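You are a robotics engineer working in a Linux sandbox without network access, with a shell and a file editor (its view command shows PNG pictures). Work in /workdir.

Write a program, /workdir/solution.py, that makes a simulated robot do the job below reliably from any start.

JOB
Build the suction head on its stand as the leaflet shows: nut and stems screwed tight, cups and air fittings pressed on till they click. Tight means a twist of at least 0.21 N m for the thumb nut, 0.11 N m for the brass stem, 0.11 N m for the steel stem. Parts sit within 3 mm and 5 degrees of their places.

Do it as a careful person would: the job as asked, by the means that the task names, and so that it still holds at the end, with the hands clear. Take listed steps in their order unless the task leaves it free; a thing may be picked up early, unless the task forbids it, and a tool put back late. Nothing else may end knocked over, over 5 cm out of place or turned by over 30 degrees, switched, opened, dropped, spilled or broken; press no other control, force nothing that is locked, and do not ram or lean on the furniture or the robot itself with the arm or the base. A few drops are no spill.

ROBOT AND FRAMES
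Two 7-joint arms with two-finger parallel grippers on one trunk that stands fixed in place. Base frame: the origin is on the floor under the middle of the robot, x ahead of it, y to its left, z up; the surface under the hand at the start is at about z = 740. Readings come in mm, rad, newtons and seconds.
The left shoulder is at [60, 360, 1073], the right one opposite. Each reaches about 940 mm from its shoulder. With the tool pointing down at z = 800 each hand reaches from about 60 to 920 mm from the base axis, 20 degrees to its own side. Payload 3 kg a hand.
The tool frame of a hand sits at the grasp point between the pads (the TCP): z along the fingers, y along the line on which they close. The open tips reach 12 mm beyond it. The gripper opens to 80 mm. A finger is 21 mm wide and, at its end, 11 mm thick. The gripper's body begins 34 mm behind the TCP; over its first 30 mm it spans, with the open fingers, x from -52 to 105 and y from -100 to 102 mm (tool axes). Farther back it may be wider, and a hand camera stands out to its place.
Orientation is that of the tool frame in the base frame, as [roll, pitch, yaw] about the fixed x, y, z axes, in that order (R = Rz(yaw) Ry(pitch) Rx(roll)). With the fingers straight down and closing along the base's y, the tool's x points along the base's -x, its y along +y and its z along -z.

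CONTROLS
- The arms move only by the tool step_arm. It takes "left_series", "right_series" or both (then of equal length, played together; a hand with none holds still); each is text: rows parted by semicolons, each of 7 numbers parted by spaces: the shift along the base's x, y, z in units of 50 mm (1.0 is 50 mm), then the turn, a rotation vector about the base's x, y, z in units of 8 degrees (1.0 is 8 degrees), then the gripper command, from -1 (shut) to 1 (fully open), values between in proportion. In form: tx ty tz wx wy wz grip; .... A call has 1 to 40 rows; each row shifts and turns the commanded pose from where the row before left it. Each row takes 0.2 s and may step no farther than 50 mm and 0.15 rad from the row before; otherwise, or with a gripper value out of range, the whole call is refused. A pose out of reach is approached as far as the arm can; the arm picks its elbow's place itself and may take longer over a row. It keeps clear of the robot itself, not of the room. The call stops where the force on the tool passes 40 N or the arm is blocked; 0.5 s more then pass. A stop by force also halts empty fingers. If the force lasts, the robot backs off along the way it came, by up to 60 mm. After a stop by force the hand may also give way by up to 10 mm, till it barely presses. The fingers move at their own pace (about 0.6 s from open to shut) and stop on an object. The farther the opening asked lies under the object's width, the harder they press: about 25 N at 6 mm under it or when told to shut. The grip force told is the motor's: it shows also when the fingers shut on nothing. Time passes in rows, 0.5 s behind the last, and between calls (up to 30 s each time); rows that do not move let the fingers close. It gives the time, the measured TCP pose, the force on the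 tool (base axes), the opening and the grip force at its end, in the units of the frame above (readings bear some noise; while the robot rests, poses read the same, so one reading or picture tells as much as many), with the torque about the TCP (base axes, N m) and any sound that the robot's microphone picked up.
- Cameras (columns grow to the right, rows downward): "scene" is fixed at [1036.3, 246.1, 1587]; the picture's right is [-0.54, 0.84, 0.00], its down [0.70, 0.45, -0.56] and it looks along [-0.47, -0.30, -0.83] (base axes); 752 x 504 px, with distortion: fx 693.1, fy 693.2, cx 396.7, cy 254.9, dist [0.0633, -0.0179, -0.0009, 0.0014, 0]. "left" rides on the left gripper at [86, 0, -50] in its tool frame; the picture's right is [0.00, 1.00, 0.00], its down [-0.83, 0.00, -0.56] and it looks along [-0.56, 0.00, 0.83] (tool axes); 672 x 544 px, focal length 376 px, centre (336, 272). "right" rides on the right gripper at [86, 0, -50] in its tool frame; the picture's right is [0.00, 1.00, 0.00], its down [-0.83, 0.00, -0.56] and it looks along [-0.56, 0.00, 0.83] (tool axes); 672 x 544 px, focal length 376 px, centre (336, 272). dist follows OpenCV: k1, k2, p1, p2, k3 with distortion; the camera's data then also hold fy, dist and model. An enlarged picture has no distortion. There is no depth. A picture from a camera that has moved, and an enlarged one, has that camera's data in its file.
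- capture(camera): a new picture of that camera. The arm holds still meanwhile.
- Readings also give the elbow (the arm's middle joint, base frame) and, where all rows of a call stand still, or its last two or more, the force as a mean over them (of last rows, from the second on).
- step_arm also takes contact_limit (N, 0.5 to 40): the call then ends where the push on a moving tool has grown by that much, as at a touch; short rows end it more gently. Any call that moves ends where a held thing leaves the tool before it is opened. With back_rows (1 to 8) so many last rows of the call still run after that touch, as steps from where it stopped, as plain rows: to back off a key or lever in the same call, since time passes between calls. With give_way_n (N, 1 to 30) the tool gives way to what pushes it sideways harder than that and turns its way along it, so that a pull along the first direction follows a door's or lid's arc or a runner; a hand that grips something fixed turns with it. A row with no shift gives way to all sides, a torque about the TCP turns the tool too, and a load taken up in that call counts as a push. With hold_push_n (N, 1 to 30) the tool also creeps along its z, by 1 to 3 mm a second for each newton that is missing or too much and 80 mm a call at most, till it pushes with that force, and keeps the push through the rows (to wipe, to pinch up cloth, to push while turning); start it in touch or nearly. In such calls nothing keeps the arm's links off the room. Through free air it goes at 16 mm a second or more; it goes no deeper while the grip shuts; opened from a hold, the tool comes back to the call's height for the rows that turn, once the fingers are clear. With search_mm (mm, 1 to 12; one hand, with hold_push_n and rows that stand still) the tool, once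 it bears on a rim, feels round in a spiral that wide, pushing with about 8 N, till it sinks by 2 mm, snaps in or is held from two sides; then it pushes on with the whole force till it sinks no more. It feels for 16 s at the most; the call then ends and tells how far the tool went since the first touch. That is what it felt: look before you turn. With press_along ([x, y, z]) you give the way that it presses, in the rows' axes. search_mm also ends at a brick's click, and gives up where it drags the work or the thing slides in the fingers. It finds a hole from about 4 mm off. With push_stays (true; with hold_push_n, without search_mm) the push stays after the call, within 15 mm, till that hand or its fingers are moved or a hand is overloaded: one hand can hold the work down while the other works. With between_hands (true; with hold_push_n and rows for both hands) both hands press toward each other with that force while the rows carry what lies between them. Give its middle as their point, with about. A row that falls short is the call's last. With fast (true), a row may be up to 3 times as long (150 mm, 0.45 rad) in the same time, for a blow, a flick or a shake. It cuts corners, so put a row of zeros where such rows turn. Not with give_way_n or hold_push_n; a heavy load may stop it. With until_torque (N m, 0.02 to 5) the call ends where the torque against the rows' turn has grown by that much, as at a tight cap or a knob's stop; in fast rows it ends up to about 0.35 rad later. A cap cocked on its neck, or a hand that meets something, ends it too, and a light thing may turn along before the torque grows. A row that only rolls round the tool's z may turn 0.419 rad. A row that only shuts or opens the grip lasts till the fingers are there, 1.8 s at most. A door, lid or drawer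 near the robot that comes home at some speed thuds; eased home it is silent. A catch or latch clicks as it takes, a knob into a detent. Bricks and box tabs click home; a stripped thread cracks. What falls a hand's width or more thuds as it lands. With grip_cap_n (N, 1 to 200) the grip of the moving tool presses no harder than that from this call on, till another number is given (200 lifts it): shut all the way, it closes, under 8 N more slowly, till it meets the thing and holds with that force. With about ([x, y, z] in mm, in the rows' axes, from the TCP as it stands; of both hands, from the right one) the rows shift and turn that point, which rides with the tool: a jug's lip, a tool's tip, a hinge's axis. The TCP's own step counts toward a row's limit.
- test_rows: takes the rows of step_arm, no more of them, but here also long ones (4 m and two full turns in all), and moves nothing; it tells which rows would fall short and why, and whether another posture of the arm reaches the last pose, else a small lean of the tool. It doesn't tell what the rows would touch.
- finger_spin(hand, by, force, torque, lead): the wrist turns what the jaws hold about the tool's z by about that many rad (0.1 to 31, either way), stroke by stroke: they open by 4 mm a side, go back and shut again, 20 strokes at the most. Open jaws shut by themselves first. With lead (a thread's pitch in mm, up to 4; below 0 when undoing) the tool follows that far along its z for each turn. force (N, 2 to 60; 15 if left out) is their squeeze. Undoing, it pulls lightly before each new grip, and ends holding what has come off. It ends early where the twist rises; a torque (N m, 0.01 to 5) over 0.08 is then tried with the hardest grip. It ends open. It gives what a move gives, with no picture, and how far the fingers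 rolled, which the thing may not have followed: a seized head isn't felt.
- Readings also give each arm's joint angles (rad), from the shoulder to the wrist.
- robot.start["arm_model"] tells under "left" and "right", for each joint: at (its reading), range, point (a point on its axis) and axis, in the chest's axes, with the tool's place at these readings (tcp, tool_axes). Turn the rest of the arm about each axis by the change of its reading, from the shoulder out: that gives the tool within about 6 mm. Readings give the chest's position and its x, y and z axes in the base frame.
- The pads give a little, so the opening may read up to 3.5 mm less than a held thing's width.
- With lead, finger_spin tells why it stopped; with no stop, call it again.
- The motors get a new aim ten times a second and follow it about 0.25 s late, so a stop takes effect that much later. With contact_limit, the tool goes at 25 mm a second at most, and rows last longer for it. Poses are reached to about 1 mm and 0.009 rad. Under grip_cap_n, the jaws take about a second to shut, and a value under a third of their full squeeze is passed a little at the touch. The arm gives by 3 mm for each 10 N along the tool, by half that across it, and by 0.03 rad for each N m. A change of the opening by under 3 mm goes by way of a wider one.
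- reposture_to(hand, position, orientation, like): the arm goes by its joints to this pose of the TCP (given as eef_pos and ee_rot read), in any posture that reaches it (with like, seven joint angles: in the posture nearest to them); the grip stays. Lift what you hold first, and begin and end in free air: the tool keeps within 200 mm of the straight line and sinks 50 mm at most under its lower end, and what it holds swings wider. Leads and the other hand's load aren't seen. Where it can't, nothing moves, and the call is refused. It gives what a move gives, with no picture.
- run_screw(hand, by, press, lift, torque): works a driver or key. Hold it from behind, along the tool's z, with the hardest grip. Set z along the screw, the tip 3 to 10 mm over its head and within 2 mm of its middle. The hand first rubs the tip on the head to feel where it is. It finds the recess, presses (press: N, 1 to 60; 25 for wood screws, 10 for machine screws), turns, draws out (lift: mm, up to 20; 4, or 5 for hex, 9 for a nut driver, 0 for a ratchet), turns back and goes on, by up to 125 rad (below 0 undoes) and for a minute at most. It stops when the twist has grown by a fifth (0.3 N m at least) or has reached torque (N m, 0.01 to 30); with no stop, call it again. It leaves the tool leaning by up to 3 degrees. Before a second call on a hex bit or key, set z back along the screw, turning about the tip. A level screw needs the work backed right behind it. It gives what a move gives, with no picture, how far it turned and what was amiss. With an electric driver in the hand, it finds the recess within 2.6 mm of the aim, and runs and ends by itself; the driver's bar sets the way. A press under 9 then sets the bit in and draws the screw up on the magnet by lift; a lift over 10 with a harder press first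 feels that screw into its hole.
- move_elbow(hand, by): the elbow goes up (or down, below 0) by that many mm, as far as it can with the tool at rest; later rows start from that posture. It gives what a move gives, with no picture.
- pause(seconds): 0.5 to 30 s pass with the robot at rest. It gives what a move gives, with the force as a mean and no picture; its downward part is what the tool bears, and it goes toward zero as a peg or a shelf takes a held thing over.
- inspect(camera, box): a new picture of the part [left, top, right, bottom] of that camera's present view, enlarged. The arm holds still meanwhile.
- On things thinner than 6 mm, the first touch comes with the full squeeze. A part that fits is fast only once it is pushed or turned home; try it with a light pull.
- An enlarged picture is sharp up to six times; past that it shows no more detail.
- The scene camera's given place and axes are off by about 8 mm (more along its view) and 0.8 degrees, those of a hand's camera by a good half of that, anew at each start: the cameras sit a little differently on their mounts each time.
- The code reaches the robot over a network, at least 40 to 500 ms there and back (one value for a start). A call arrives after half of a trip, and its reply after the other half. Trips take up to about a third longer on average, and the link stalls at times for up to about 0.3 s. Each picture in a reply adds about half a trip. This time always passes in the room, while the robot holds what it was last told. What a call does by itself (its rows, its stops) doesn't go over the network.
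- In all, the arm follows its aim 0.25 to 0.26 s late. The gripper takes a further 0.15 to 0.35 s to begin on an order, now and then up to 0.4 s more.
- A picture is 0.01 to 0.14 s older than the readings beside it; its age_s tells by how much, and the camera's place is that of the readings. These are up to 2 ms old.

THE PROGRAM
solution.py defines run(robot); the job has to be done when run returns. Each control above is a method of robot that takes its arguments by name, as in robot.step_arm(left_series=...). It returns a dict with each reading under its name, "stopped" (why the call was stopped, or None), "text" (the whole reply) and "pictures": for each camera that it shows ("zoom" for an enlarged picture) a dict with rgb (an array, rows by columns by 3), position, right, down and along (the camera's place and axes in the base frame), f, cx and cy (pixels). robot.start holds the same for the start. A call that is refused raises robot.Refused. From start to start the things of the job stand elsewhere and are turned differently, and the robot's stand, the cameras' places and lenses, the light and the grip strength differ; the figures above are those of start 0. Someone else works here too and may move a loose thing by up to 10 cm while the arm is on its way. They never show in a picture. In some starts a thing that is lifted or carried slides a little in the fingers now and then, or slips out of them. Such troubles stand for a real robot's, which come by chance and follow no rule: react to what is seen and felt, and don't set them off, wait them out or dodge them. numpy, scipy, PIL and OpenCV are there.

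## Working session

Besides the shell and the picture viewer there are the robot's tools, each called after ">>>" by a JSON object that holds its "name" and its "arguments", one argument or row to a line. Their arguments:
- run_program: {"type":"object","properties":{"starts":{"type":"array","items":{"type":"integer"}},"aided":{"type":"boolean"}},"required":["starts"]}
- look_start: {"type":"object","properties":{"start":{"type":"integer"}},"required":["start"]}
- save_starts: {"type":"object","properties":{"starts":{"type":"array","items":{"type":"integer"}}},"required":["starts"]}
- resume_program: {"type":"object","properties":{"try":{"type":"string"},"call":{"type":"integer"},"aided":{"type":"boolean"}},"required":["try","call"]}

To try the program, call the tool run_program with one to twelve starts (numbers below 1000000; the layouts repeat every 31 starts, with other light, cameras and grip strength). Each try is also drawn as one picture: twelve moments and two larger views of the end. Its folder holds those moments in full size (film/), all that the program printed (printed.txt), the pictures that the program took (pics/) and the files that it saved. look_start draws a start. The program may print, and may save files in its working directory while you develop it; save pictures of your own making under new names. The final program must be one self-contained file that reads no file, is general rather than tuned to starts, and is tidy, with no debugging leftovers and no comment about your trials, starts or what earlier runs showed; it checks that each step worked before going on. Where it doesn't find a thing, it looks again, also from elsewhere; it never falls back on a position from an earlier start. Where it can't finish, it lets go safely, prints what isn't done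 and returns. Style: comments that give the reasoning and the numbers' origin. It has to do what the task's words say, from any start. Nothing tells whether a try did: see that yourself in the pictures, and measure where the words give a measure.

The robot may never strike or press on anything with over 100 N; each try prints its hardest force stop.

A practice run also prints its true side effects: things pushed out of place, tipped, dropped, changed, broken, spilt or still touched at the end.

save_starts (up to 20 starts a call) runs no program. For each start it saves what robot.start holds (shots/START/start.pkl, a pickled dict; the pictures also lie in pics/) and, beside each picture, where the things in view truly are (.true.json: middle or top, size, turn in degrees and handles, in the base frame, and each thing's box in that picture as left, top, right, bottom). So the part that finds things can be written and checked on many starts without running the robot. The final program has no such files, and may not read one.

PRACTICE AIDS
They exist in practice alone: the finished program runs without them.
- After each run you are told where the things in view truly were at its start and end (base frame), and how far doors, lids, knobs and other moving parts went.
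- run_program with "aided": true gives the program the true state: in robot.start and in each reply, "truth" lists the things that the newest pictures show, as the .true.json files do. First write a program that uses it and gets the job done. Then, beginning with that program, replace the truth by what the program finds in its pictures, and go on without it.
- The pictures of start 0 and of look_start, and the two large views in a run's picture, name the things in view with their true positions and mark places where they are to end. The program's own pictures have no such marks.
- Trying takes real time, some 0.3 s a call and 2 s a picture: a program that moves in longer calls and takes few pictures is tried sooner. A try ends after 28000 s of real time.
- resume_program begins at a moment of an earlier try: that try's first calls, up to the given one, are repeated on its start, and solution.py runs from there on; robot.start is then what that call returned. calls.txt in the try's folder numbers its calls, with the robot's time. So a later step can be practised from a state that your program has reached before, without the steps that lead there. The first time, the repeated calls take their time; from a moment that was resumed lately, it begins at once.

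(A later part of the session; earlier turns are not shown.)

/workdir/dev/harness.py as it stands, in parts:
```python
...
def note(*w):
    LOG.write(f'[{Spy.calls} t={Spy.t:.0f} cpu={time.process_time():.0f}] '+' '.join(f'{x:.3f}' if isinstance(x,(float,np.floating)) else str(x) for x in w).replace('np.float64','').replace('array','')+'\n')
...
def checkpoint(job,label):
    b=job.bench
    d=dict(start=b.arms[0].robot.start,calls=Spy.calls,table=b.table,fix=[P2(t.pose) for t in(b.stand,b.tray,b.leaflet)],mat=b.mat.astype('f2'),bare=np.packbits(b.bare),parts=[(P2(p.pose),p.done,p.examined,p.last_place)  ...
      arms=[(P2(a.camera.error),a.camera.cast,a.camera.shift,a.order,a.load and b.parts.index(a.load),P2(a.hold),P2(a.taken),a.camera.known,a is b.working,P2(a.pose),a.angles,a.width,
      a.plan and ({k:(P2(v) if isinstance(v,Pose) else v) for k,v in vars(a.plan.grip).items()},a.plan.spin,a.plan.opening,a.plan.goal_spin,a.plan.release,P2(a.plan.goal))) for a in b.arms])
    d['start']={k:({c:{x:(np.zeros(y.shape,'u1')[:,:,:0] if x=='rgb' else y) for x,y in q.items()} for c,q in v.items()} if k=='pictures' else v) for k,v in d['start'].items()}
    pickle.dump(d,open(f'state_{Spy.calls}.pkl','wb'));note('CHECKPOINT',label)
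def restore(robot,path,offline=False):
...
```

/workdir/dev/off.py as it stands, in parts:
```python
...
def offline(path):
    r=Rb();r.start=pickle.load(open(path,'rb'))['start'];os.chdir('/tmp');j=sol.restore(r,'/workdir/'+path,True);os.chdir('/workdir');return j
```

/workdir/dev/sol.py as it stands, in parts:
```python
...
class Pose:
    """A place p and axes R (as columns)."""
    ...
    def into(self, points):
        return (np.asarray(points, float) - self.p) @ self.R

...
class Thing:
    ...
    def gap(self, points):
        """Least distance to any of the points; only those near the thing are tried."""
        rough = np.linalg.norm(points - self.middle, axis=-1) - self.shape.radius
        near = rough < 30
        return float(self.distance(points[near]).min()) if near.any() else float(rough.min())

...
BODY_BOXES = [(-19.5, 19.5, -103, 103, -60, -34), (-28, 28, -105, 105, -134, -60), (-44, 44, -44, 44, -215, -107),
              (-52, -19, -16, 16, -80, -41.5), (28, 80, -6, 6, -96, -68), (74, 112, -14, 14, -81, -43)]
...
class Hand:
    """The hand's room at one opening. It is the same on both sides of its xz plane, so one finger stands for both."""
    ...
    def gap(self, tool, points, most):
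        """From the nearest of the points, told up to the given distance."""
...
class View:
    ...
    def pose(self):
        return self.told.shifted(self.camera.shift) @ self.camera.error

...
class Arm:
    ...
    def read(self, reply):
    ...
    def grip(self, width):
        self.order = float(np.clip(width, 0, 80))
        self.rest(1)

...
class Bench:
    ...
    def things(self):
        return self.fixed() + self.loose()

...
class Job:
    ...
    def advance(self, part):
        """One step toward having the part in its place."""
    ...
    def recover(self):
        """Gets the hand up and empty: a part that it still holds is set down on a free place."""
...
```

```bash
cd /workdir && cat src/70_job.py; cat dev/harness.py dev/off.py dev/plan2.py dev/lg.sh dev/tx.sh dev/pics.py dev/ed.py dev/par.sh build.sh
```

```text
# ---------------------------------------------------------------------------
# Taking, carrying and fitting the parts.
# ---------------------------------------------------------------------------

DOWN = [0, 0, -1]


class Hands:
    """The single moves of the job, each checked by sight and by feel."""

    def __init__(self, bench):
        self.bench = bench

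    def sight(self, arm, part):
        """Finds a part again, close to where it is thought to be, from where the hand is. Tells how far off that was."""
        views, others = [arm.view(part.middle, 2.2 * part.shape.radius + 20)], self.bench.near(part)
        if part.shape is ARM:
            views.append(arm.view(part.pose.p, 90))
        turning = 0.1 * bool(part.period or part.pose.tilt > 0.01)
        thing = Thing(part.shape, best_match(part.shape, [part.pose], square(6, 1.5), views, 2, others, True)[1])
        share = fit(thing, views, [3, 3, 0, 0, 0, turning], others=others)
        score = likeness(thing, NO_SHIFT, views, 1, others, True)[0]
        note("sight", part.name, thing.pose.p - part.pose.p, wrap(thing.pose.yaw - part.pose.yaw), share, score)
        if score < 0.6 * part.sure or share < 0.5:
            part.forget()
            raise Setback(f"the {part.name} isn't where it should be")
        off, part.pose = length(thing.middle - part.middle), thing.pose
        return off

    def check_hold(self, arm):
        """Measures how the part sits between the fingers; it may have slid down or swung round."""
        part = arm.load
        view = arm.view(part.pose.p if part.shape is ARM else part.middle, min(110, 2.2 * part.shape.radius + 20))
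        pose, others, best = view.tool @ arm.hold, [], (0.0, None)
        shifts = np.array([arm.pose.R[:, 0] * aside + UP * up for aside in np.arange(-6, 6.1, 1.5) for up in (-1.5, 0, 1.5)])
        for slides, swings in (([0], [0]), (np.arange(0, 40, 4), [0, 0.15, -0.15, 0.35, -0.35, 0.7, -0.7])):
            poses = [pose.turned(arm.pose.R[:, 1] * swung, arm.pose.p).raised(-slid) for slid in slides for swung in swings]
            thing = Thing(part.shape, best_match(part.shape, poses, shifts, [view], 2, others, True)[1])
            share = fit(thing, [view], [1.5, 0.3, 1.5, 0.005, 0.02 + 0.1 * (len(poses) > 1), 0.03 * bool(part.period)], axes=arm.pose.R)
            best = max(best, (share, thing.pose), key=lambda match: match[0])
            if share > 0.7:
                break
        share, pose = best
        hold = view.tool.inverse() @ pose
        note("hold", part.name, hold.out(part.shape.middle) - arm.taken.out(part.shape.middle), turn_of(hold.R @ arm.taken.R.T), share, likeness(Thing(part.shape, pose), NO_SHIFT, [view], 1, past_fingers=True)[0], arm.width)
        if share > 0.5:
            arm.hold = hold
        pads = arm.taken.into([0, 0, 6])
        if share < 0.5 or length(hold.out(pads) - [0, 0, 6]) > 3.5 or angle_between(hold.axis, arm.taken.axis) > 0.07:
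            raise Setback(f"the {part.name} has slid in the fingers")

    def take(self, part, plan):
        """False if the part turns out to stand a little elsewhere, so that the plan has to be made anew."""
        arm, bench = plan.arm, self.bench
        if not arm.camera.known:
            bench.calibrate(arm, [])
        arm.order = plan.opening
        bench.go(arm, plan.grip.tool(part.pose, plan.spin).raised(HOVER))
        if self.sight(arm, part) > 2.5:
            return False
        tool = plan.grip.tool(part.pose, plan.spin)
        # On a thin part every millimetre of pad counts, so the fingertips feel for what it lies on.
        arm.follow([tool.raised(HOVER - 5)] + line(tool.raised(HOVER - 5), tool.raised(5), 10), contact_limit=6)
        if not arm.stopped:
            arm.move(tool.raised(-1.8 * plan.grip.thin), 2, contact_limit=3)
        if arm.pose.p[2] > tool.p[2] + 2.5:
            part.forget()
            raise Setback(f"the hand met something beside the {part.name}")
        arm.grip(0)
        note("width", arm.width, plan.grip.width, arm.pose.p - tool.p)
        # The pads give by up to 3.5 mm (task sheet).
        if not -4 < arm.width - plan.grip.width < 2.5:
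            part.forget()
            arm.grip(plan.opening)
            raise Setback(f"the fingers didn't close on the {part.name} as they should")
        # Closing, the pads bring it to their middle and square to them.
        hold = arm.pose.inverse() @ part.pose
        for axis in (2, 0) if part.shape is ARM else (2,):
            hold.R = swing(hold.R[:, axis], hold.R[:, axis] * [1, 0, 1]) @ hold.R
        centre = plan.grip.tool(Pose(), plan.spin).p
        hold.p += arm.pose.into(part.pose.out(centre)) - hold.out(centre)
        hold.p[1] -= hold.out(centre)[1]
        arm.load, arm.hold, arm.taken, arm.plan = part, hold, hold, plan
        part.examined = False
        arm.move(arm.pose.raised(HOVER), 15)
        self.check_hold(arm)
        return True

    def leaving(self, arm, plan, goal):
        """The tool's pose that puts the part, as it is held now, at the goal."""
        return goal @ upright([0, 0, 0], plan.goal_spin - plan.spin) @ arm.hold.inverse()

    def let_go(self, arm, opening):
        arm.load = None
        arm.grip(opening)

    def rise(self, arm, by=HOVER):
        if not arm.move(arm.pose.raised(by), 12, contact_limit=15):
            raise Setback(f"the {arm.name} hand is caught")

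    def put_down(self, part, plan):
        """Down till it touches the mat: that holds also if it hangs lower than was thought."""
        arm = plan.arm
        self.bench.go(arm, self.leaving(arm, plan, plan.goal).raised(HOVER))
        tool = self.leaving(arm, plan, plan.goal)
        if arm.move(tool.raised(5), 8, contact_limit=4):
            arm.move(tool.raised(-4), 1.5, contact_limit=3)
        note("put down", part.name, arm.pose.p - tool.p, arm.force, bool(arm.stopped))
        self.let_go(arm, plan.release)
        part.pose = (plan.goal @ upright([0, 0, 0], plan.goal_spin - plan.spin)).shifted((arm.pose.p - tool.p) * [1, 1, 0])
        self.rise(arm)
        self.sight(arm, part)

    def line_up(self, part, plan):
        """Brings the part over its seat, measures both once more, and gives the tool's pose with the part seated."""
        arm, bench = plan.arm, self.bench
        bench.go(arm, self.leaving(arm, plan, bench.seat(part)).raised(max(HOVER, part.entry + 15)))
        self.check_hold(arm)
        guide = bench.stand if part.guide is None else bench.parts[part.guide]
        if part.shape is not ARM:
            mouth = bench.seat(part).p + UP * part.entry
            views = [arm.view(mouth, 85 if guide.shape in (STAND, FLANGE) else 60)] + [arm.view()] * (guide.shape is ARM)
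            before = guide.pose
            share = fit(guide, views, [1, 1, 0, 0, 0, 0.02 * (guide.shape in (FLANGE, ARM))], others=bench.near(guide) + [part])
            note("guide", guide.pose.p - before.p, wrap(guide.pose.yaw - before.yaw), share)
        return self.leaving(arm, plan, bench.seat(part))

    def lower(self, arm, part, tool):
        """Down till it touches. Gives the height that is left."""
        if arm.move(tool.raised(part.entry + 3), 12, contact_limit=6):
            arm.settle(tool, 0.4)
            note("settled", arm.pose.p - tool.p)
            arm.move(arm.pose.raised(tool.p[2] - 1 - arm.pose.p[2]), 3, contact_limit=5)
        note("lower", part.name, arm.pose.p - tool.p, arm.force, bool(arm.stopped))
        return arm.pose.p[2] - tool.p[2]

    def mount(self, part, plan):
        arm = plan.arm
        tool = self.line_up(part, plan)
        checkpoint(self, "over " + part.name)
        left = self.lower(arm, part, tool)
        if part.twist:
            for _ in range(4):
                arm.call("finger_spin", hand=arm.name, by=31, force=15, torque=1.4 * part.twist, lead=1.25)
                note("spin", arm.pose.p - tool.p, arm.text)
                if "twist" in arm.text or "tight" in arm.text:
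                    break
        elif part.clicks:
            arm.rest(10, hold_push_n=20, press_along=DOWN)
            note("press", arm.pose.p - tool.p, arm.force, arm.text)
        elif left > 1.5:
            arm.rest(5, hold_push_n=8, search_mm=3, press_along=DOWN)
            note("search", arm.pose.p - tool.p, arm.force, arm.stopped)
        self.let_go(arm, plan.release)
        part.pose = self.bench.seat(part) @ upright([0, 0, 0], plan.goal_spin - plan.spin)
        self.rise(arm)
        self.sight(arm, part)
        part.done = True


# ---------------------------------------------------------------------------
# The job: what to do next, and what to do when a step has failed.
# ---------------------------------------------------------------------------

class Job:
    SETBACKS = 8  # for each part
    STEPS = 30

    def __init__(self, robot):
        self.bench = Bench(robot)
        self.hands = Hands(self.bench)

    def in_the_way(self, part):
        """A loose part that has to go first: it lies on this one or at its seat, or could not be reached afterward."""
        bench = self.bench
        seated = Thing(part.shape, bench.seat(part))
        zone = footprint([seated], 6)
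        for other in bench.loose():
            if other is part:
                continue
            on_it = other.gap(part.cloud) < 2.5 and other.middle[2] > part.cloud[:, 2].min() + 4
            if on_it or zone[Chart.cells(other.cloud)].any():
                return other
            if seated.gap(other.cloud) < 130:
                now, then = (Planner(bench, other, bench.fixed() + more) for more in ([], [seated]))
                if not then.can_take(moving_grips(other), 1.5) and now.can_take(moving_grips(other), 1.5):
                    return other
        return None

    def hindrances(self, part, grips, goals):
        """The loose parts for which alone there is no plan, the nearest to the hand first."""
        plan = Planner(self.bench, part, self.bench.fixed()).plan(grips, goals)
        if plan is None:
            return []
        stances = [(Hand(plan.opening), plan.grip.tool(part.pose, plan.spin)), (Hand(plan.release), plan.grip.tool(plan.goal, plan.goal_spin))]
        gaps = [(min(hand.gap(tool.raised(height), other.cloud, 5) for hand, tool in stances for height in (0, 15, 28, HOVER)), other)
                for other in self.bench.loose() if other is not part]
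        return [other for gap, other in sorted(gaps, key=lambda pair: pair[0]) if gap < 2]

    def set_aside(self, part, waiting=()):
        """Stands a part up on a free place in easy reach. One that is upside down is laid on its side first."""
        bench = self.bench
        if part.pose.tilt > 0.01 and not part.examined:
            return bench.examine(part)
        grips, goals = moving_grips(part), bench.places(part, part.topples[0] if part.pose.tilt > 2.1 and len(part.topples) else 0.0)
        plan = Planner(bench, part).plan(grips, goals)
        note("aside", part.name, plan and (plan.arm.name, round(plan.cost, 2), round(plan.grip.pitch, 2), plan.grip.local.p, plan.goal.p))
        if plan is None:
            others = [other for other in self.hindrances(part, grips, goals) if other not in waiting]
            if not others:
                part.forget()
                raise Setback(f"there is no way to grip the {part.name}")
            self.set_aside(others[0], (*waiting, part))
        elif self.hands.take(part, plan):
            self.hands.put_down(part, plan)

    def advance(self, part):
        """One step toward having the part in its place."""
        bench = self.bench
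        if part.pose is None:
            cover = [other for other in bench.loose() if other.pose.tilt > 0.01]
            return self.set_aside(cover[0]) if cover and part.last_place is None else bench.seek(part)
        other = self.in_the_way(part)
        if other or part.pose.tilt > 0.01:
            return self.set_aside(other or part)
        # Between the cups the hand may have to let a fitting go early; it is pressed home afterward.
        goals = [(0.2 * short, bench.seat(part).raised(short)) for short in ((0, 3, 5) if part.shape is FITTING else (0,))]
        plan = Planner(bench, part).plan(mounting_grips(part), goals)
        note("plan", part.name, plan and (plan.arm.name, round(plan.cost, 2), plan.grip.pitch, plan.grip.along, plan.grip.local.p, plan.goal.p))
        if plan is None:
            self.set_aside((self.hindrances(part, mounting_grips(part), goals) + [part])[0])
        elif self.hands.take(part, plan):
            self.hands.mount(part, plan)

    def recover(self):
        """Gets the hand up and empty: a part that it still holds is set down on a free place."""
        arm = self.bench.working
        if arm.load:
            part, plan = arm.load, arm.plan
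            self.hands.rise(arm, max(0.0, HOVER - Space(self.bench, arm).lowest(arm.pose)))
            tilt = 0.0 if abs(plan.grip.pitch) < 1.2 else part.topples[0]
            leave = Planner(self.bench, part).leave(arm, plan.grip, plan.spin, self.bench.places(part, tilt))
            self.hands.put_down(part, Plan(arm, plan.grip, (0, plan.spin, plan.opening), *leave))
        self.hands.rise(arm, max(0.0, 85 - Space(self.bench, arm).lowest(arm.pose)))

    def build(self):
        bench = self.bench
        views = bench.first_look()
        bench.calibrate(bench.arms[0], views)
        bench.survey(views, bench.workplace())
        self.assemble()

    def assemble(self):
        for part in self.bench.parts:
            setbacks, troubled = 0, False
            for _ in range(self.STEPS):
                if part.done:
                    break
                try:
                    if troubled:
                        self.recover()
                    troubled = False
                    checkpoint(self, "step " + part.name)
                    self.advance(part)
                except Setback as setback:
                    note("SETBACK", setback)
                    setbacks, troubled = setbacks + 1, True
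                    if setbacks >= self.SETBACKS:
                        raise
            if not part.done:
                raise Setback(f"the {part.name} can't be got to its place")


def run(robot):
    job = Job(robot)
    try:
        job.build()
    except Setback as setback:
        print(f"Giving up: {setback}.")
    for arm in job.bench.arms:
        job.bench.go_home(arm)
    undone = [part.name for part in job.bench.parts if not part.done]
    print("Not done: " + ", ".join(undone) if undone else "The suction head is built.")

import pickle,time,os,glob
np.set_printoptions(precision=2,suppress=True,linewidth=200)
LOG=open('log.txt','w',buffering=1)
def note(*w):
    LOG.write(f'[{Spy.calls} t={Spy.t:.0f} cpu={time.process_time():.0f}] '+' '.join(f'{x:.3f}' if isinstance(x,(float,np.floating)) else str(x) for x in w).replace('np.float64','').replace('array','')+'\n')
class Spy:
    calls=0;t=0;truth=None
    def __init__(s,r,start=None): s.r=r;s.start=start or r.start;s.Refused=r.Refused;s.all=open('texts.txt','w',buffering=1)
    def __getattr__(s,n):
        def f(**k):
            r=getattr(s.r,n)(**k);Spy.calls+=1;Spy.t=r.get('time_s',Spy.t)
            if 'truth' in r: Spy.truth=r['truth']
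            s.all.write(f'#{Spy.calls} {n} '+str({a:(b if len(str(b))<90 else str(b)[:60]+'...x%d'%(str(b).count(';')+1)) for a,b in k.items()})+'\n'+(r['text'] if 'pictures' not in r or not r['pictures'] else '')+'\n')
            for l in r['text'].split('\n'):
                if l.startswith(('sound','heard','hardest','microph')) or 'leant' in l or 'thud' in l or 'crack' in l: note('  >>',l) if l!=getattr(Spy,'last',0) else 0;Spy.last=l
            return r
        return f
def P2(p): return p and (p.p,p.R)
def P1(p): return p and Pose(*p)
def checkpoint(job,label):
    b=job.bench
    d=dict(start=b.arms[0].robot.start,calls=Spy.calls,table=b.table,fix=[P2(t.pose) for t in(b.stand,b.tray,b.leaflet)],mat=b.mat.astype('f2'),bare=np.packbits(b.bare),parts=[(P2(p.pose),p.done,p.examined,p.last_place) for p in b.parts],
      arms=[(P2(a.camera.error),a.camera.cast,a.camera.shift,a.order,a.load and b.parts.index(a.load),P2(a.hold),P2(a.taken),a.camera.known,a is b.working,P2(a.pose),a.angles,a.width,
      a.plan and ({k:(P2(v) if isinstance(v,Pose) else v) for k,v in vars(a.plan.grip).items()},a.plan.spin,a.plan.opening,a.plan.goal_spin,a.plan.release,P2(a.plan.goal))) for a in b.arms])
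    d['start']={k:({c:{x:(np.zeros(y.shape,'u1')[:,:,:0] if x=='rgb' else y) for x,y in q.items()} for c,q in v.items()} if k=='pictures' else v) for k,v in d['start'].items()}
    pickle.dump(d,open(f'state_{Spy.calls}.pkl','wb'));note('CHECKPOINT',label)
def restore(robot,path,offline=False):
    d=pickle.load(open(path,'rb'));Spy.calls=d['calls']
    job=Job(Spy(robot,d['start']));b=job.bench;b.table=d['table'];b.mat=d['mat'].astype('f4');b.bare=np.unpackbits(d['bare'])[:b.mat.size].reshape(b.mat.shape)>0
    b.stand,b.tray,b.leaflet=[Thing(s,P1(p)) for s,p in zip((STAND,TRAY,LEAFLET),d['fix'])]
    for p,(q,p.done,p.examined,p.last_place) in zip(b.parts,d['parts']): p.pose=P1(q)
    for a,(e,a.camera.cast,a.camera.shift,a.order,load,hold,taken,a.camera.known,w,pose,a.angles,a.width,pl) in zip(b.arms,d['arms']):
        a.camera.error=P1(e);a.load=None if load is None else b.parts[load];a.hold=P1(hold);a.taken=P1(taken);a.pose=P1(pose)
        if pl:
            g=Grip.__new__(Grip);g.__dict__.update(pl[0]);g.local=P1(g.local);a.plan=Plan(a,g,(0,pl[1],pl[2]),(0,pl[3],pl[4]),P1(pl[5]))
        if w: b.working=a
    if not offline:
        r=robot.start if 'left_eef_pos' in robot.start else b.arms[0].robot.pause(seconds=.5)
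        for a in b.arms: a.read(r)
    return job
real_run=run
def run(robot):
    import traceback
    try: real_run(Spy(robot))
    except Exception: note('CRASH',traceback.format_exc());print('CRASH',traceback.format_exc()[-300:])
from util import *
import os,sol
os.chdir('/tmp');exec(open('/workdir/dev/harness.py').read(),vars(sol));os.chdir('/workdir')
sol.note=lambda *w:print(*[f'{x:.3f}' if isinstance(x,(float,np.floating)) else x for x in w]);sol.checkpoint=lambda *a:None
np.set_printoptions(precision=2,suppress=True,linewidth=200)
class Rb:
    Refused=Exception
def offline(path):
    r=Rb();r.start=pickle.load(open(path,'rb'))['start'];os.chdir('/tmp');j=sol.restore(r,'/workdir/'+path,True);os.chdir('/workdir');return j
# dry run of the decisions on true layouts
from off import *
from t6 import truth_of,setup
def job_for(run):
    s=int(run.split('start')[1]);r=Rb();r.start=pickle.load(open(f'shots/{s%31}/start.pkl','rb'))
    j=Job(r);b=j.bench;V,known,b.table=setup(run);b.stand,b.tray,b.leaflet=known;b.mat=mat_outline(V,b.table);b.arms[0].camera.known=True
    f='dev/cache_parts_'+os.path.basename(run)+'.pkl'
    if os.path.exists(f):
        for p,q in zip(b.parts,pickle.load(open(f,'rb'))): p.pose=q
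    n=sol.note;sol.note=lambda *w:0;b.survey(V,b.workplace());sol.note=n;pickle.dump([p.pose for p in b.parts],open(f,'wb'))
    return j
def dry(j):
    b=j.bench;H=j.hands
    def take(part,plan): b.working=plan.arm;plan.arm.camera.known=True;return True
    def put(part,plan): part.pose=plan.goal@upright([0,0,0],plan.goal_spin-plan.spin)
    def mount(part,plan): part.pose=b.seat(part);part.done=True
    def ex(part): part.examined=True
    def seek(part): print('SEEK',part.name);part.pose=b.seat(part);part.done=True
    H.take,H.put_down,H.mount,H.rise,b.examine,b.seek=take,put,mount,lambda *a:0,ex,seek
    t=time.time();j.assemble();print(f'{time.time()-t:.1f}s')
if __name__=='__main__':
  for run in sys.argv[1:]:
    print(run);dry(job_for(run))
#!/bin/bash
# lg.sh run [pattern]
grep '^\[' /workdir/runs/$1/log.txt | grep -v CHECKP | grep -E "${2:-.}" | sed -E 's/ cpu=[0-9]+//; s/ +/ /g' | cut -c1-${W:-170}
#!/bin/bash
# tx.sh run from to [side]
python3 - "$@" <<'P'
import sys,re
run,a,b=sys.argv[1],int(sys.argv[2]),int(sys.argv[3])
for blk in ('\n'+open(f'/workdir/runs/{run}/texts.txt').read()).split('\n#')[1:]:
    L=blk.strip().split('\n');n=int(L[0].split()[0])
    if a<=n<=b:
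        side='right' if 'right' in L[0] else 'left';o='left' if side=='right' else 'right'
        print('#'+re.sub(r"'\w+_series': '([^']*)'",lambda m:'rows '+(m.group(1).split('...')[-1] if '...' in m.group(1) else m.group(1).replace('0.00000','0')),L[0]),' | '.join(l.replace(side+'_','').replace('; the commanded pose','~').split('~')[0] for l in L[1:] if not l.startswith((o+'_','chest',o+' joints',side+' joints')) and not any(k in l for k in('elbow:','joint angles','_moment:' if len(sys.argv)<5 else 'zz'))))
P
import sys,cv2,glob,numpy as np,re
def picture_of(run,call):
    t=[l for l in open(f'/workdir/runs/{run}/texts.txt') if re.match(r'#\d+ (inspect|capture)',l)]
    k=[int(l.split()[0][1:]) for l in t].index(call)
    fs=[f for f in sorted(glob.glob(f'/workdir/runs/{run}/pics/*.png'),key=lambda f:int(f.split('/')[-1].split('_')[0])) if int(f.split('/')[-1].split('_')[0])>0]
    return fs[k]
if __name__=='__main__':
    ims=[];run=None
    for a in sys.argv[1:]:
        if 'start' in a: run=a;continue
        im=cv2.resize(cv2.imread(picture_of(run,int(a))),(440,356),interpolation=cv2.INTER_AREA);im=(255*(im/255)**.7).astype('u1');cv2.putText(im,a,(4,16),0,.6,(0,255,255),2);ims.append(im)
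    n=min(3,len(ims));ims+=[ims[0]*0]*(-len(ims)%n)
    cv2.imwrite('/workdir/v/a.png',np.vstack([np.hstack(ims[i:i+n]) for i in range(0,len(ims),n)]))
def sub(f,a,b):
    f='/workdir/src/'+f;s=open(f).read();assert s.count(a)==1,(f,a,s.count(a));open(f,'w').write(s.replace(a,b,1))
#!/bin/bash
# usage: par.sh script args...   (splits the args over two processes)
export OMP_NUM_THREADS=1 OPENBLAS_NUM_THREADS=1
s=$1; shift; a=(); b=(); i=0
for x in "$@"; do if (( i++ % 2 )); then b+=("$x"); else a+=("$x"); fi; done
python3 $s "${a[@]}" > /tmp/a.txt 2>&1 & python3 $s "${b[@]}" > /tmp/b.txt 2>&1; wait; cat /tmp/a.txt /tmp/b.txt
#!/bin/bash
# usage: build.sh [extra dev files]
cd /workdir; cat src/*.py > dev/sol.py; cat dev/sol.py "$@" > solution.py
```

```bash
cd /workdir && ls runs; W=200 dev/lg.sh 013_start25 | tail -60
```

```text
003_start5
004_start3
005_start3
006_start3
007_start3
008_start3
009_start0
009_start10
009_start23
009_start5
010_start12
010_start15
010_start29
010_start3
010_start6
010_start7
011_start0
011_start3
012_start1
012_start25
012_start3
013_start25
013_start3
[39 t=70] guide [-0.13 -0.02 -0. ] 0.000 0.804
[41 t=75] settled [ 0.08 -0.24 12.04]
[42 t=77] lower tool flange [ 0.48 -0.64 -0.96] [ 0. -0.4 -1.2] False
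[45 t=81] sight tool flange [ 0.17 0.04 -0. ] -0.004 0.849 0.464
[45 t=81] plan spacer ('left', (0.23), 0, 0, ([ 0. , 0. , 15.5]), ([590.58, 166.45, 787.77]))
[47 t=87] sight spacer [ 0.27 0.11 -0. ] 0.004 0.714 0.539
[50 t=93] width 50.800 51.800 [ 0.52 -0.19 -0.35]
[52 t=95] hold spacer [-0.8 -0.08 0.56] [-0. -0. -0.] 0.802 0.589 50.800
[53 t=98] >> heard: thud
[53 t=98] SETBACK the spacer has slipped out of the fingers
[60 t=109] search spacer 0.551 [818.11 355.16 739.09] 0.000
[60 t=109] plan spacer ('left', (0.23), 0, 0, ([ 0. , 0. , 15.5]), ([590.58, 166.45, 787.77]))
[62 t=118] sight spacer [-0.58 -0.15 -0. ] 0.031 0.618 0.580
[65 t=125] width 50.700 51.800 [ 0.47 -0.52 -0.19]
[67 t=127] hold spacer [ 0.36 -0.04 0.22] [-0. 0. 0.02] 0.680 0.584 50.700
[69 t=133] hold spacer [-0.48 -0.01 0.69] [-0. -0. 0.03] 0.844 0.594 50.700
[71 t=133] guide [ 0. 0.16 -0. ] -0.001 0.829
[73 t=137] settled [-0.06 -0.19 49.92]
[74 t=142] lower spacer [-0.06 -0.39 -0.88] [ 0.2 0.9 -0.6] False
[77 t=146] sight spacer [-0.6 0.45 -0. ] 0.007 0.742 0.549
[77 t=146] aside orange cup ('left', (0.29), 0, ([ 0., 0., 25.]), ([664. , 52. , 739.77]))
[79 t=150] sight orange cup [-0.63 0.41 -0. ] 0.000 1.000 0.650
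[82 t=156] width 21.800 23.800 [-0.72 0.41 0.14]
[84 t=157] hold orange cup [-5.95 -0.01 3.06] [-0. -0.08 -0. ] 0.741 0.532 21.800
[84 t=157] SETBACK the orange cup has slid in the fingers
[88 t=167] put down orange cup [ 0.84 0.05 -3.4 ] [ 0. -0.9 -0.3] True
[91 t=172] sight orange cup [-0.56 6.63 0. ] -0.000 0.981 0.650
[92 t=174] aside outer air fitting ('left', (0.4), 0, ([ 0., 0., 29.]), ([616. , 20. , 739.77]))
[94 t=177] sight outer air fitting [-0.25 -0.16 0. ] 0.000 0.896 0.575
[96 t=182] SETBACK the hand met something beside the outer air fitting
[97 t=185] plan tool arm ('left', (0.12), 0, 67, ([ 0. , 0. , 13.3]), ([590.58, 166.61, 801.77]))
[100 t=188] sight tool arm [-0.37 0.16 0. ] 0.002 0.785 0.634
[103 t=196] width 45.000 45.181 [ 0.52 0.17 -0.99]
[105 t=198] hold tool arm [ 2.07 -0.05 -0.76] [-0. -0.02 0. ] 0.489 0.267 45.000
[105 t=198] SETBACK the tool arm has slid in the fingers
[108 t=207] put down tool arm [-1.89 -2.4 13.52] [ 0.3 -0.6 -0.6] True
[112 t=211] sight tool arm [-0.25 -0.08 0. ] -0.004 0.776 0.635
[113 t=214] plan tool arm ('left', (0.65), 0, 67, ([ 3. , 0. , 13.3]), ([590.58, 166.61, 801.77]))
[116 t=221] sight tool arm [-0.61 -0.15 -0. ] -0.002 0.881 0.451
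[117 t=225] SETBACK the hand met something beside the tool arm
[124 t=239] search tool arm 0.632 [818.26 273.21 739.37] 0.000
[124 t=239] search outer air fitting 0.000 None None
[124 t=239] plan tool arm ('left', (0.65), 0, 67, ([ 3. , 0. , 13.3]), ([590.58, 166.61, 801.77]))
[127 t=248] sight tool arm [-0.83 -0.35 -0. ] -0.002 0.826 0.518
[128 t=252] SETBACK the hand met something beside the tool arm
[135 t=267] search tool arm 0.618 [818.2 273.08 739.42] 0.000
[135 t=267] search outer air fitting 0.000 None None
[135 t=267] plan tool arm ('left', (0.65), 0, 67, ([ 3. , 0. , 13.3]), ([590.58, 166.61, 801.77]))
[138 t=277] sight tool arm [-0.56 0.07 -0. ] -0.001 0.798 0.615
[139 t=281] SETBACK the hand met something beside the tool arm
[146 t=295] search tool arm 0.627 [818.27 273.35 739.21] 0.000
[146 t=295] search outer air fitting 0.000 None None
[146 t=295] plan tool arm ('left', (0.65), 0, 67, ([ 3. , 0. , 13.3]), ([590.58, 166.61, 801.77]))
[149 t=305] sight tool arm [-1.19 -0.21 -0. ] -0.002 0.795 0.519
[150 t=309] SETBACK the hand met something beside the tool arm
[157 t=324] search tool arm 0.651 [818.23 273.32 739.06] 0.000
[157 t=324] search outer air fitting 0.000 None None
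[157 t=324] plan tool arm ('left', (0.65), 0, 67, ([ 3. , 0. , 13.3]), ([590.58, 166.61, 801.77]))
[160 t=333] sight tool arm [-0.76 -0.15 -0. ] -0.002 0.836 0.542
[161 t=337] SETBACK the hand met something beside the tool arm
```

```bash
cd /workdir && W=200 dev/lg.sh 013_start3 | tail -45; ls runs/013_start3/*.pkl runs/013_start25/*.pkl
```

```text
[51 t=93] search tool flange 0.626 [644.82 -71.04 739.44] 0.000
[51 t=93] plan tool flange ('left', (0.1), 0, 0, ([ 0., 0., 38.]), ([684.45, 49.82, 769.94]))
[53 t=100] sight tool flange [0.16 0.15 0. ] 0.001 0.850 0.538
[56 t=105] width 7.100 7.800 [0.21 0.29 0.76]
[58 t=107] hold tool flange [ 0.35 -0.06 -0.63] [-0. -0.01 0. ] 0.849 0.557 7.100
[60 t=109] hold tool flange [-0.01 -0.08 -0.09] [-0. -0.01 0. ] 0.814 0.548 7.100
[62 t=109] guide [0.15 0.46 0. ] 0.000 0.845
[66 t=115] settled [-0.4 0.13 11.48]
[67 t=117] lower tool flange [-0.1 -0.97 0.28] [-0.8 0.3 1.9] False
[70 t=121] sight tool flange [-0.29 -0.75 0. ] 0.000 0.840 0.420
[70 t=121] plan spacer ('left', (0.06), 0, 0, ([ 0. , 0. , 15.5]), ([684.31, 49.53, 787.94]))
[72 t=124] sight spacer [ 0.48 0.22 -0. ] 0.000 0.908 0.572
[75 t=129] width 50.600 51.800 [ 0.12 -0.38 0.27]
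[77 t=130] hold spacer [-1.02 -0.11 0.29] [-0. -0.01 0. ] 0.806 0.576 50.700
[79 t=134] hold spacer [-0.97 -0.13 0.31] [-0. -0.01 0. ] 0.834 0.581 50.700
[81 t=134] guide [0.06 0.31 0. ] -0.006 0.929
[83 t=136] settled [ 0.2 -0.23 48.17]
[84 t=140] lower spacer [ 0. -0.23 0.67] [ 0. -0.5 -0.4] False
[87 t=144] sight spacer [-0.3 0.23 0. ] -0.003 0.959 0.558
[87 t=144] plan tool arm ('right', (1.39), 0, 67, ([ 0. , 0. , 13.3]), ([684.36, 49.84, 801.94]))
[100 t=167] calibrated right 0.799 [684.99 50.09 740.2 ] -3.140 [ 0.04 0.08 -0.06] [-3.5 -2.9 -8.97]
[103 t=172] sight tool arm [-1.11 0.56 -0. ] -0.000 0.767 0.441
[106 t=178] width 43.800 45.181 [-0.28 0.11 -0.95]
[108 t=180] hold tool arm [-2.29 -0.33 1.36] [-0. -0.01 -0. ] 0.957 0.266 43.800
[110 t=183] hold tool arm [-1.94 -0.41 1.13] [-0. -0.01 -0. ] 0.963 0.285 43.800
[112 t=186] settled [-0.21 -0.19 35.08]
[113 t=189] lower tool arm [ 0.79 -0.39 -1.42] [ 0.2 0.2 -1.7] False
[117 t=193] sight tool arm [-1.74 -0.18 -0. ] -0.001 0.666 0.341
[117 t=193] plan washer ('left', (0.41), 0, 0, ([ 0. , 0. , 13.3]), ([684.36, 49.84, 812.2 ]))
[120 t=202] sight washer [ 0.64 -0.04 0. ] 0.000 0.971 0.473
[122 t=206] SETBACK the hand met something beside the washer
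[128 t=219] elbow [ 0.28 0.93 0.22 0.96 -0.3 1.36 -0.92] True None
[128 t=219] SETBACK there is no free way for the left hand
[130 t=223] elbow [ 0.28 0.93 0.22 0.96 -0.3 1.36 -0.92] True None
[130 t=223] SETBACK there is no free way for the left hand
[132 t=227] elbow [ 0.28 0.93 0.22 0.96 -0.3 1.36 -0.92] True None
[132 t=227] SETBACK there is no free way for the left hand
[134 t=231] elbow [ 0.28 0.93 0.22 0.96 -0.3 1.36 -0.92] True None
[134 t=231] SETBACK there is no free way for the left hand
[136 t=236] elbow [ 0.28 0.93 0.22 0.96 -0.3 1.36 -0.92] True None
[136 t=236] SETBACK there is no free way for the left hand
[138 t=240] elbow [ 0.28 0.93 0.22 0.96 -0.3 1.36 -0.92] True None
[138 t=240] SETBACK there is no free way for the left hand
[140 t=244] elbow [ 0.28 0.93 0.22 0.96 -0.3 1.36 -0.92] True None
[140 t=244] SETBACK there is no free way for the left hand
runs/013_start25/state_113.pkl
runs/013_start25/state_118.pkl
runs/013_start25/state_124.pkl
runs/013_start25/state_129.pkl
runs/013_start25/state_135.pkl
runs/013_start25/state_140.pkl
runs/013_start25/state_146.pkl
runs/013_start25/state_151.pkl
runs/013_start25/state_157.pkl
runs/013_start25/state_28.pkl
runs/013_start25/state_39.pkl
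runs/013_start25/state_45.pkl
runs/013_start25/state_54.pkl
runs/013_start25/state_60.pkl
runs/013_start25/state_71.pkl
runs/013_start25/state_77.pkl
runs/013_start25/state_92.pkl
runs/013_start25/state_97.pkl
runs/013_start3/state_110.pkl
runs/013_start3/state_117.pkl
runs/013_start3/state_123.pkl
runs/013_start3/state_129.pkl
runs/013_start3/state_131.pkl
runs/013_start3/state_133.pkl
runs/013_start3/state_135.pkl
runs/013_start3/state_137.pkl
runs/013_start3/state_139.pkl
runs/013_start3/state_28.pkl
runs/013_start3/state_31.pkl
runs/013_start3/state_37.pkl
runs/013_start3/state_45.pkl
runs/013_start3/state_51.pkl
runs/013_start3/state_62.pkl
runs/013_start3/state_70.pkl
runs/013_start3/state_81.pkl
runs/013_start3/state_87.pkl
```

```bash
cd /workdir && dev/tx.sh 013_start25 82 117 m | cut -c1-420; dev/tx.sh 013_start3 118 122 m | cut -c1-420
```

```text
#82 step_arm {rows 0 0 0 0 0 0 -1.00000} time_s: 155.6 | eef_pos: [749.9, 15.2, 774.9] | ee_rot: [3.138, -0.005, 1.833] | contact_force: [-0.5, 0.7, 0.4] | mean force: [0.15, -0.08, 0.03] | moment: [0.02, 0.02, -0.05] | gripper_width: 21.8 | finger_force: 37.4
#83 step_arm {rows x4} time_s: 157.2 | eef_pos: [750.4, 15.1, 823.6] | ee_rot: [3.138, -0.005, 1.833] | contact_force: [-0.2, 0.9, 1.2] | moment: [-0.01, 0.02, 0.0] | gripper_width: 21.8 | finger_force: 37.5
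#84 inspect {'camera': 'left', 'box': [190, 283, 479, 516]} 
#85 step_arm {rows 0 0 0 0 -0 0 -1.00000, 'contact_limit': 15} time_s: 160.0 | eef_pos: [750.6, 14.3, 823.0] | ee_rot: [3.138, -0.005, 1.833] | contact_force: [-1.2, 0.4, -0.2] | mean force: [0.17, -0.12, -0.3] | moment: [0.0, -0.01, 0.01] | gripper_width: 21.8 | finger_force: 37.8
#86 step_arm {rows x6} time_s: 162.2 | eef_pos: [662.3, 56.7, 820.5] | ee_rot: [-3.136, -0.078, 1.832] | contact_force: [-0.8, 0.0, 0.2] | moment: [-0.03, -0.01, 0.02] | gripper_width: 21.8 | finger_force: 38.1
#87 step_arm {rows x6, 'contact_limit': 4} time_s: 164.8 | eef_pos: [662.5, 57.8, 773.0] | ee_rot: [3.136, -0.096, 1.834] | contact_force: [-0.5, -0.5, 0.0] | moment: [-0.02, -0.02, 0.02] | gripper_width: 21.8 | finger_force: 37.9
#88 step_arm {rows x6, 'contact_limit': 3} time_s: 167.3 | eef_pos: [663.5, 57.1, 765.1] | ee_rot: [3.14, -0.084, 1.834] | contact_force: [0.0, -0.9, -0.3] | moment: [-0.03, 0.03, -0.01] | gripper_width: 21.8 | finger_force: 38.5 | stopped in row 6 (left hand): the force on the tool changed by as much as was asked
#89 step_arm {rows 0 0 0 0 0 0 -0.05500} time_s: 168.7 | eef_pos: [663.5, 57.1, 765.1] | ee_rot: [3.14, -0.084, 1.834] | contact_force: [0.5, -0.1, -0.8] | mean force: [-0.03, 0.05, 0.08] | moment: [0.02, 0.0, 0.01] | gripper_width: 37.8 | finger_force: 0.0
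#90 step_arm {rows x5, 'contact_limit': 15} time_s: 171.5 | eef_pos: [663.7, 56.7, 815.4] | ee_rot: [3.14, -0.082, 1.834] | contact_force: [0.6, -0.5, 0.0] | moment: [0.04, 0.0, 0.0] | gripper_width: 37.8 | finger_force: 0.1
#91 inspect {'camera': 'left', 'box': [238, 226, 433, 384]} 
#92 step_arm {rows .x2, 'contact_limit': 15} time_s: 173.7 | eef_pos: [663.4, 56.6, 837.0] | ee_rot: [3.14, -0.082, 1.834] | contact_force: [0.5, -0.2, 0.8] | moment: [0.04, -0.01, 0.02] | gripper_width: 37.8 | finger_force: 0.2
#93 step_arm {rows x8} time_s: 177.2 | eef_pos: [535.1, 124.7, 827.0] | ee_rot: [-3.141, -0.004, 1.569] | contact_force: [0.3, -0.4, 0.4] | moment: [0.03, 0.01, 0.01] | gripper_width: 28.1 | finger_force: 0.0
#94 inspect {'camera': 'left', 'box': [241, 207, 433, 362]} 
#95 step_arm {rows x5, 'contact_limit': 6} time_s: 180.3 | eef_pos: [535.0, 123.1, 785.4] | ee_rot: [-3.14, 0.002, 1.567] | contact_force: [-0.9, -1.3, -0.3] | moment: [0.1, -0.04, -0.08] | gripper_width: 28.1 | finger_force: 0.0
#96 step_arm {rows x4, 'contact_limit': 3} time_s: 181.7 | eef_pos: [535.0, 123.1, 785.0] | ee_rot: [3.142, -0.002, 1.567] | contact_force: [0.1, 0.2, 0.2] | moment: [0.0, -0.02, -0.03] | gripper_width: 28.1 | finger_force: 0.1 | stopped in row 2 (left hand): the force on the tool changed by as much as was asked
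#97 step_arm {rows x5, 'contact_limit': 15} time_s: 184.6 | eef_pos: [534.6, 123.8, 836.4] | ee_rot: [-3.14, -0.002, 1.567] | contact_force: [0.0, -0.2, -0.2] | moment: [0.01, 0.0, -0.01] | gripper_width: 28.1 | finger_force: 0.0
#98 step_arm {rows x10} time_s: 188.5 | eef_pos: [726.9, 9.4, 803.7] | ee_rot: [3.14, 0.007, 0.969] | contact_force: [-0.4, -0.5, 0.0] | moment: [-0.04, 0.0, 0.0] | gripper_width: 58.9 | finger_force: 0.0
#99 inspect {'camera': 'left', 'box': [6, 10, 665, 544]} 
#100 inspect {'camera': 'left', 'box': [131, 0, 542, 333]} 
#101 step_arm {rows x5, 'contact_limit': 6} time_s: 192.6 | eef_pos: [725.3, 8.5, 758.5] | ee_rot: [-3.136, -0.002, 0.971] | contact_force: [0.0, 0.8, 0.1] | moment: [0.01, 0.0, 0.01] | gripper_width: 58.9 | finger_force: 0.0
#102 step_arm {rows x4, 'contact_limit': 3} time_s: 194.5 | eef_pos: [726.9, 9.6, 752.1] | ee_rot: [3.14, -0.002, 0.971] | contact_force: [0.7, -0.1, -0.6] | moment: [0.0, -0.06, 0.01] | gripper_width: 58.9 | finger_force: 0.5 | stopped in row 4 (left hand): the force on the tool changed by as much as was asked
#103 step_arm {rows 0 0 0 0 0 0 -1.00000} time_s: 196.5 | eef_pos: [726.8, 9.4, 752.1] | ee_rot: [3.14, -0.002, 0.971] | contact_force: [-1.1, 0.5, 0.6] | mean force: [-0.2, 0.01, 0.29] | moment: [0.11, -0.11, 0.05] | gripper_width: 45.0 | finger_force: 37.5
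#104 step_arm {rows x4} time_s: 198.4 | eef_pos: [726.4, 10.7, 802.6] | ee_rot: [3.14, -0.002, 0.971] | contact_force: [0.4, -0.1, -2.1] | moment: [0.01, -0.04, 0.0] | gripper_width: 45.0 | finger_force: 38.1
#105 inspect {'camera': 'left', 'box': [5, 0, 664, 533]} 
#106 step_arm {rows 0 0 0 -0 0 0 -1.00000, 'contact_limit': 15} time_s: 201.0 | eef_pos: [726.5, 10.7, 802.4] | ee_rot: [3.14, -0.002, 0.971] | contact_force: [1.0, 0.5, -2.2] | mean force: [-0.25, -0.07, -2.55] | moment: [0.0, 0.01, -0.02] | gripper_width: 45.0 | finger_force: 38.0
#107 step_arm {rows x11} time_s: 204.3 | eef_pos: [756.5, 276.6, 802.9] | ee_rot: [-3.138, 0.002, 0.007] | contact_force: [0.0, 0.6, -2.2] | moment: [-0.02, -0.02, 0.06] | gripper_width: 45.0 | finger_force: 38.3
#108 step_arm {rows x6, 'contact_limit': 4} time_s: 207.1 | eef_pos: [752.0, 273.6, 765.6] | ee_rot: [3.136, -0.003, -0.002] | contact_force: [0.3, -0.6, -0.6] | moment: [-0.09, 0.04, 0.03] | gripper_width: 45.0 | finger_force: 38.1 | stopped in row 6 (left hand): the force on the tool changed by as much as was asked
#109 step_arm {rows 0 0 0 0 0 0 0.47953} time_s: 208.4 | eef_pos: [752.1, 273.4, 765.6] | ee_rot: [3.136, -0.003, -0.002] | contact_force: [-0.2, 0.6, 0.3] | mean force: [-0.13, 0.03, -0.23] | moment: [-0.04, 0.01, 0.0] | gripper_width: 58.9 | finger_force: 0.0
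#110 step_arm {rows .x5, 'contact_limit': 15} time_s: 211.2 | eef_pos: [752.6, 273.9, 814.8] | ee_rot: [3.136, -0.003, -0.002] | contact_force: [0.0, -0.7, 0.1] | moment: [-0.02, 0.0, 0.01] | gripper_width: 58.9 | finger_force: 0.0
#111 inspect {'camera': 'left', 'box': [7, 10, 666, 544]} 
#112 inspect {'camera': 'left', 'box': [151, 0, 524, 302]} 
#113 step_arm {rows .x2, 'contact_limit': 15} time_s: 214.2 | eef_pos: [752.9, 274.4, 836.0] | ee_rot: [3.136, -0.003, -0.002] | contact_force: [0.0, 0.1, 0.1] | moment: [0.01, 0.03, -0.01] | gripper_width: 58.9 | finger_force: 0.1
#114 step_arm {rows x25} time_s: 220.9 | eef_pos: [754.9, 274.8, 803.9] | ee_rot: [-3.136, 0.0, 3.136] | contact_force: [0.4, 0.0, 0.0] | moment: [0.0, 0.03, 0.02] | gripper_width: 58.9 | finger_force: 0.0
#115 inspect {'camera': 'left', 'box': [4, 0, 663, 533]} 
#116 inspect {'camera': 'left', 'box': [215, 295, 453, 487]} 
#117 step_arm {rows x5, 'contact_limit': 6} time_s: 224.9 | eef_pos: [754.3, 273.1, 765.3] | ee_rot: [3.138, 0.0, 3.134] | contact_force: [-0.6, 0.9, -0.4] | moment: [0.0, 0.02, 0.01] | gripper_width: 58.9 | finger_force: 0.1 | stopped in row 5 (left hand): the force on the tool changed by as much as was asked
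#118 step_arm {rows x17} time_s: 197.7 | eef_pos: [540.7, -362.8, 1240.8] | ee_rot: [3.142, 0.0, -3.14] | contact_force: [0.1, -0.3, -0.2] | moment: [0.05, 0.01, 0.03] | gripper_width: 58.9 | finger_force: 0.1
#119 step_arm {rows x18} time_s: 202.0 | eef_pos: [778.3, 41.9, 801.1] | ee_rot: [-3.14, 0.0, 2.358] | contact_force: [0.4, 0.8, -0.2] | moment: [-0.01, -0.02, -0.01] | gripper_width: 45.6 | finger_force: 0.1
#120 inspect {'camera': 'left', 'box': [239, 213, 429, 367]} 
#121 step_arm {rows x5, 'contact_limit': 6} time_s: 204.7 | eef_pos: [780.0, 40.3, 759.9] | ee_rot: [3.142, 0.002, 2.358] | contact_force: [0.5, -0.5, -0.2] | moment: [0.02, 0.09, 0.06] | gripper_width: 45.6 | finger_force: 0.0
#122 step_arm {rows x5, 'contact_limit': 3} time_s: 206.2 | eef_pos: [779.4, 40.2, 756.6] | ee_rot: [-3.136, -0.005, 2.361] | contact_force: [0.3, -0.4, 0.3] | moment: [0.0, 0.1, 0.02] | gripper_width: 45.6 | finger_force: 0.1 | stopped in row 5 (left hand): the force on the tool changed by as much as was asked
```

```bash
cd /workdir && cat > dev/q.py <<'E'
from off import *
from sol import *
j=offline('runs/013_start25/state_92.pkl');b=j.bench
print(b.stand.pose.p,b.stand.pose.yaw,b.tray.pose.p)
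for p in b.parts: print(p.name,p.pose and p.pose.p,p.pose and round(p.pose.tilt,2),p.done)
for pos,yaw,w in (([535,123.1,785],1.567,28),([752,273.6,765.6],0,45),([754.3,273.1,765.3],3.134,59)):
    tool=Pose(pos,Rotation.from_euler('xyz',[np.pi,0,yaw]).as_matrix());H=Hand(w)
    for t in b.things():
        g=H.gap(tool,t.cloud,25)
        if g<25:
            c=t.cloud;d=[H.gap(tool,q[None],25) for q in c];k=int(np.argmin(d));print(pos,getattr(t,'name','fix'),round(g,1),c[k],tool.into(c[k]))
j=offline('runs/013_start3/state_117.pkl');b=j.bench
print(b.stand.pose.p,b.stand.pose.yaw,b.tray.pose.p)
for p in b.parts: print(p.name,p.pose and p.pose.p,p.pose and round(p.pose.tilt,2),p.done)
for pos,yaw,w in (([779.4,40.2,756.6],2.361,45.6),):
    tool=Pose(pos,Rotation.from_euler('xyz',[np.pi,0,yaw]).as_matrix());H=Hand(w)
    for t in b.things():
        g=H.gap(tool,t.cloud,25)
        if g<25:
            c=t.cloud;d=[H.gap(tool,q[None],25) for q in c];k=int(np.argmin(d));print(pos,getattr(t,'name','fix'),round(g,1),c[k],tool.into(c[k]))
E
./build.sh dev/harness.py; cd dev && python3 - <<'E'
import os,sys
os.chdir('/workdir');sys.path.insert(0,'dev');exec(open('dev/q.py').read())
E
```

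```text
[590.41 166.41 739.77] -2.3556247665111614 [534.32 -87.81 739.77]
tool flange [590.58 166.61 769.77] 0.0 True
spacer [589.98 167.05 787.77] 0.0 True
tool arm [764.58  64.3  739.79] 0.0 False
washer [688.26 120.3  739.73] 0.0 False
thumb nut [795.37 189.95 739.77] 0.0 False
brass stem [720.22 185.84 739.75] 0.0 False
steel stem [493.17 -29.99 739.78] 0.0 False
black cup [ 497.84 -119.49  755.82] 0.0 False
orange cup [664.28  58.68 739.77] 0.0 False
inner air fitting [477.7  131.05 739.77] 0.0 False
outer air fitting [535.27 123.88 749.42] 0.0 False
[535, 123.1, 785] fix 11.8 [569.95 142.   768.57] [19.03 34.88 16.43]
[535, 123.1, 785] tool flange 12.1 [574.47 143.83 787.57] [20.88 39.39 -2.57]
[535, 123.1, 785] spacer 10.6 [579.08 143.56 801.57] [ 20.63  44.01 -16.57]
[535, 123.1, 785] inner air fitting 22.8 [484.6  131.05 768.87] [  7.76 -50.43  16.13]
[535, 123.1, 785] outer air fitting 6.8 [542.17 123.88 776.52] [0.81 7.17 8.48]
[752, 273.6, 765.6] brass stem 8.7 [727.62 185.84 792.45] [-24.38  87.76 -26.85]
[754.3, 273.1, 765.3] brass stem 9.5 [727.62 185.84 792.45] [ 26.02 -87.46 -27.15]
[684.99  50.09 740.2 ] -3.13989084925601 [465.63 -90.19 740.19]
tool flange [684.36  49.84 769.94] 0.0 True
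spacer [684.07  50.07 787.94] 0.0 True
tool arm [682.62  49.66 802.19] 0.0 True
washer [778.45  41.06 739.97] 0.0 False
thumb nut [853.45 -40.29 739.98] 0.0 False
brass stem [ 343.41 -106.67  739.9 ] 0.0 False
steel stem [443.76 109.7  739.95] 0.0 False
black cup [ 462.52 -173.14  739.92] 0.0 False
orange cup [ 613.94 -138.53  739.9 ] 0.0 False
inner air fitting [616.46 -26.63 739.95] 0.0 False
outer air fitting [ 378.21 -191.24  739.94] 0.0 False
[779.4, 40.2, 756.6] fix 7.4 [738.74  22.37 749.8 ] [ 16.34 -41.28   6.8 ]
[779.4, 40.2, 756.6] tool flange 21.7 [704.17  69.49 787.74] [ 74.06 -32.13 -31.14]
[779.4, 40.2, 756.6] spacer 20.2 [702.51  68.25 801.74] [ 74.37 -34.17 -45.14]
[779.4, 40.2, 756.6] tool arm 20.5 [700.98  69.3  812.19] [ 76.2  -34.51 -55.59]
[779.4, 40.2, 756.6] washer 6.8 [766.94  30.09 747.67] [  1.74 -15.95   8.93]
```

```bash
cd /workdir && cat > dev/x1.py <<'E'

BODY_BOXES[:]=[(-33,33,-103,103,-134,-34),(-44,44,-44,44,-215,-107),(-52,-19,-30,30,-80,-41.5),(28,60,-75,75,-96,-41),(60,112,-45,45,-96,-41)]
def run(robot):
    import traceback
    job=restore(robot,'/workdir/runs/013_start3/state_117.pkl');b=job.bench
    try:
        b.parts=b.parts
        for k in (3,4,6):
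            p=b.parts[k]
            for _ in range(6):
                if p.done: break
                try:
                    checkpoint(job,'step '+p.name);job.advance(p)
                except Setback as s:
                    note('SETBACK',s)
                    if not b.working.load: b.working.grip(60)
                    job.recover()
        checkpoint(job,'end')
    except Exception: note('CRASH',traceback.format_exc())
E
./build.sh dev/harness.py dev/x1.py; tail -3 runs/013_start3/calls.txt | cut -c1-200; sed -n 116,119p runs/013_start3/calls.txt | cut -c1-150
```

```text
139 242.4 s step_arm
140 244.5 s move_elbow
141 249.7 s step_arm
116 192.8 s inspect
117 193.0 s inspect
118 197.7 s step_arm
119 202.0 s step_arm
```

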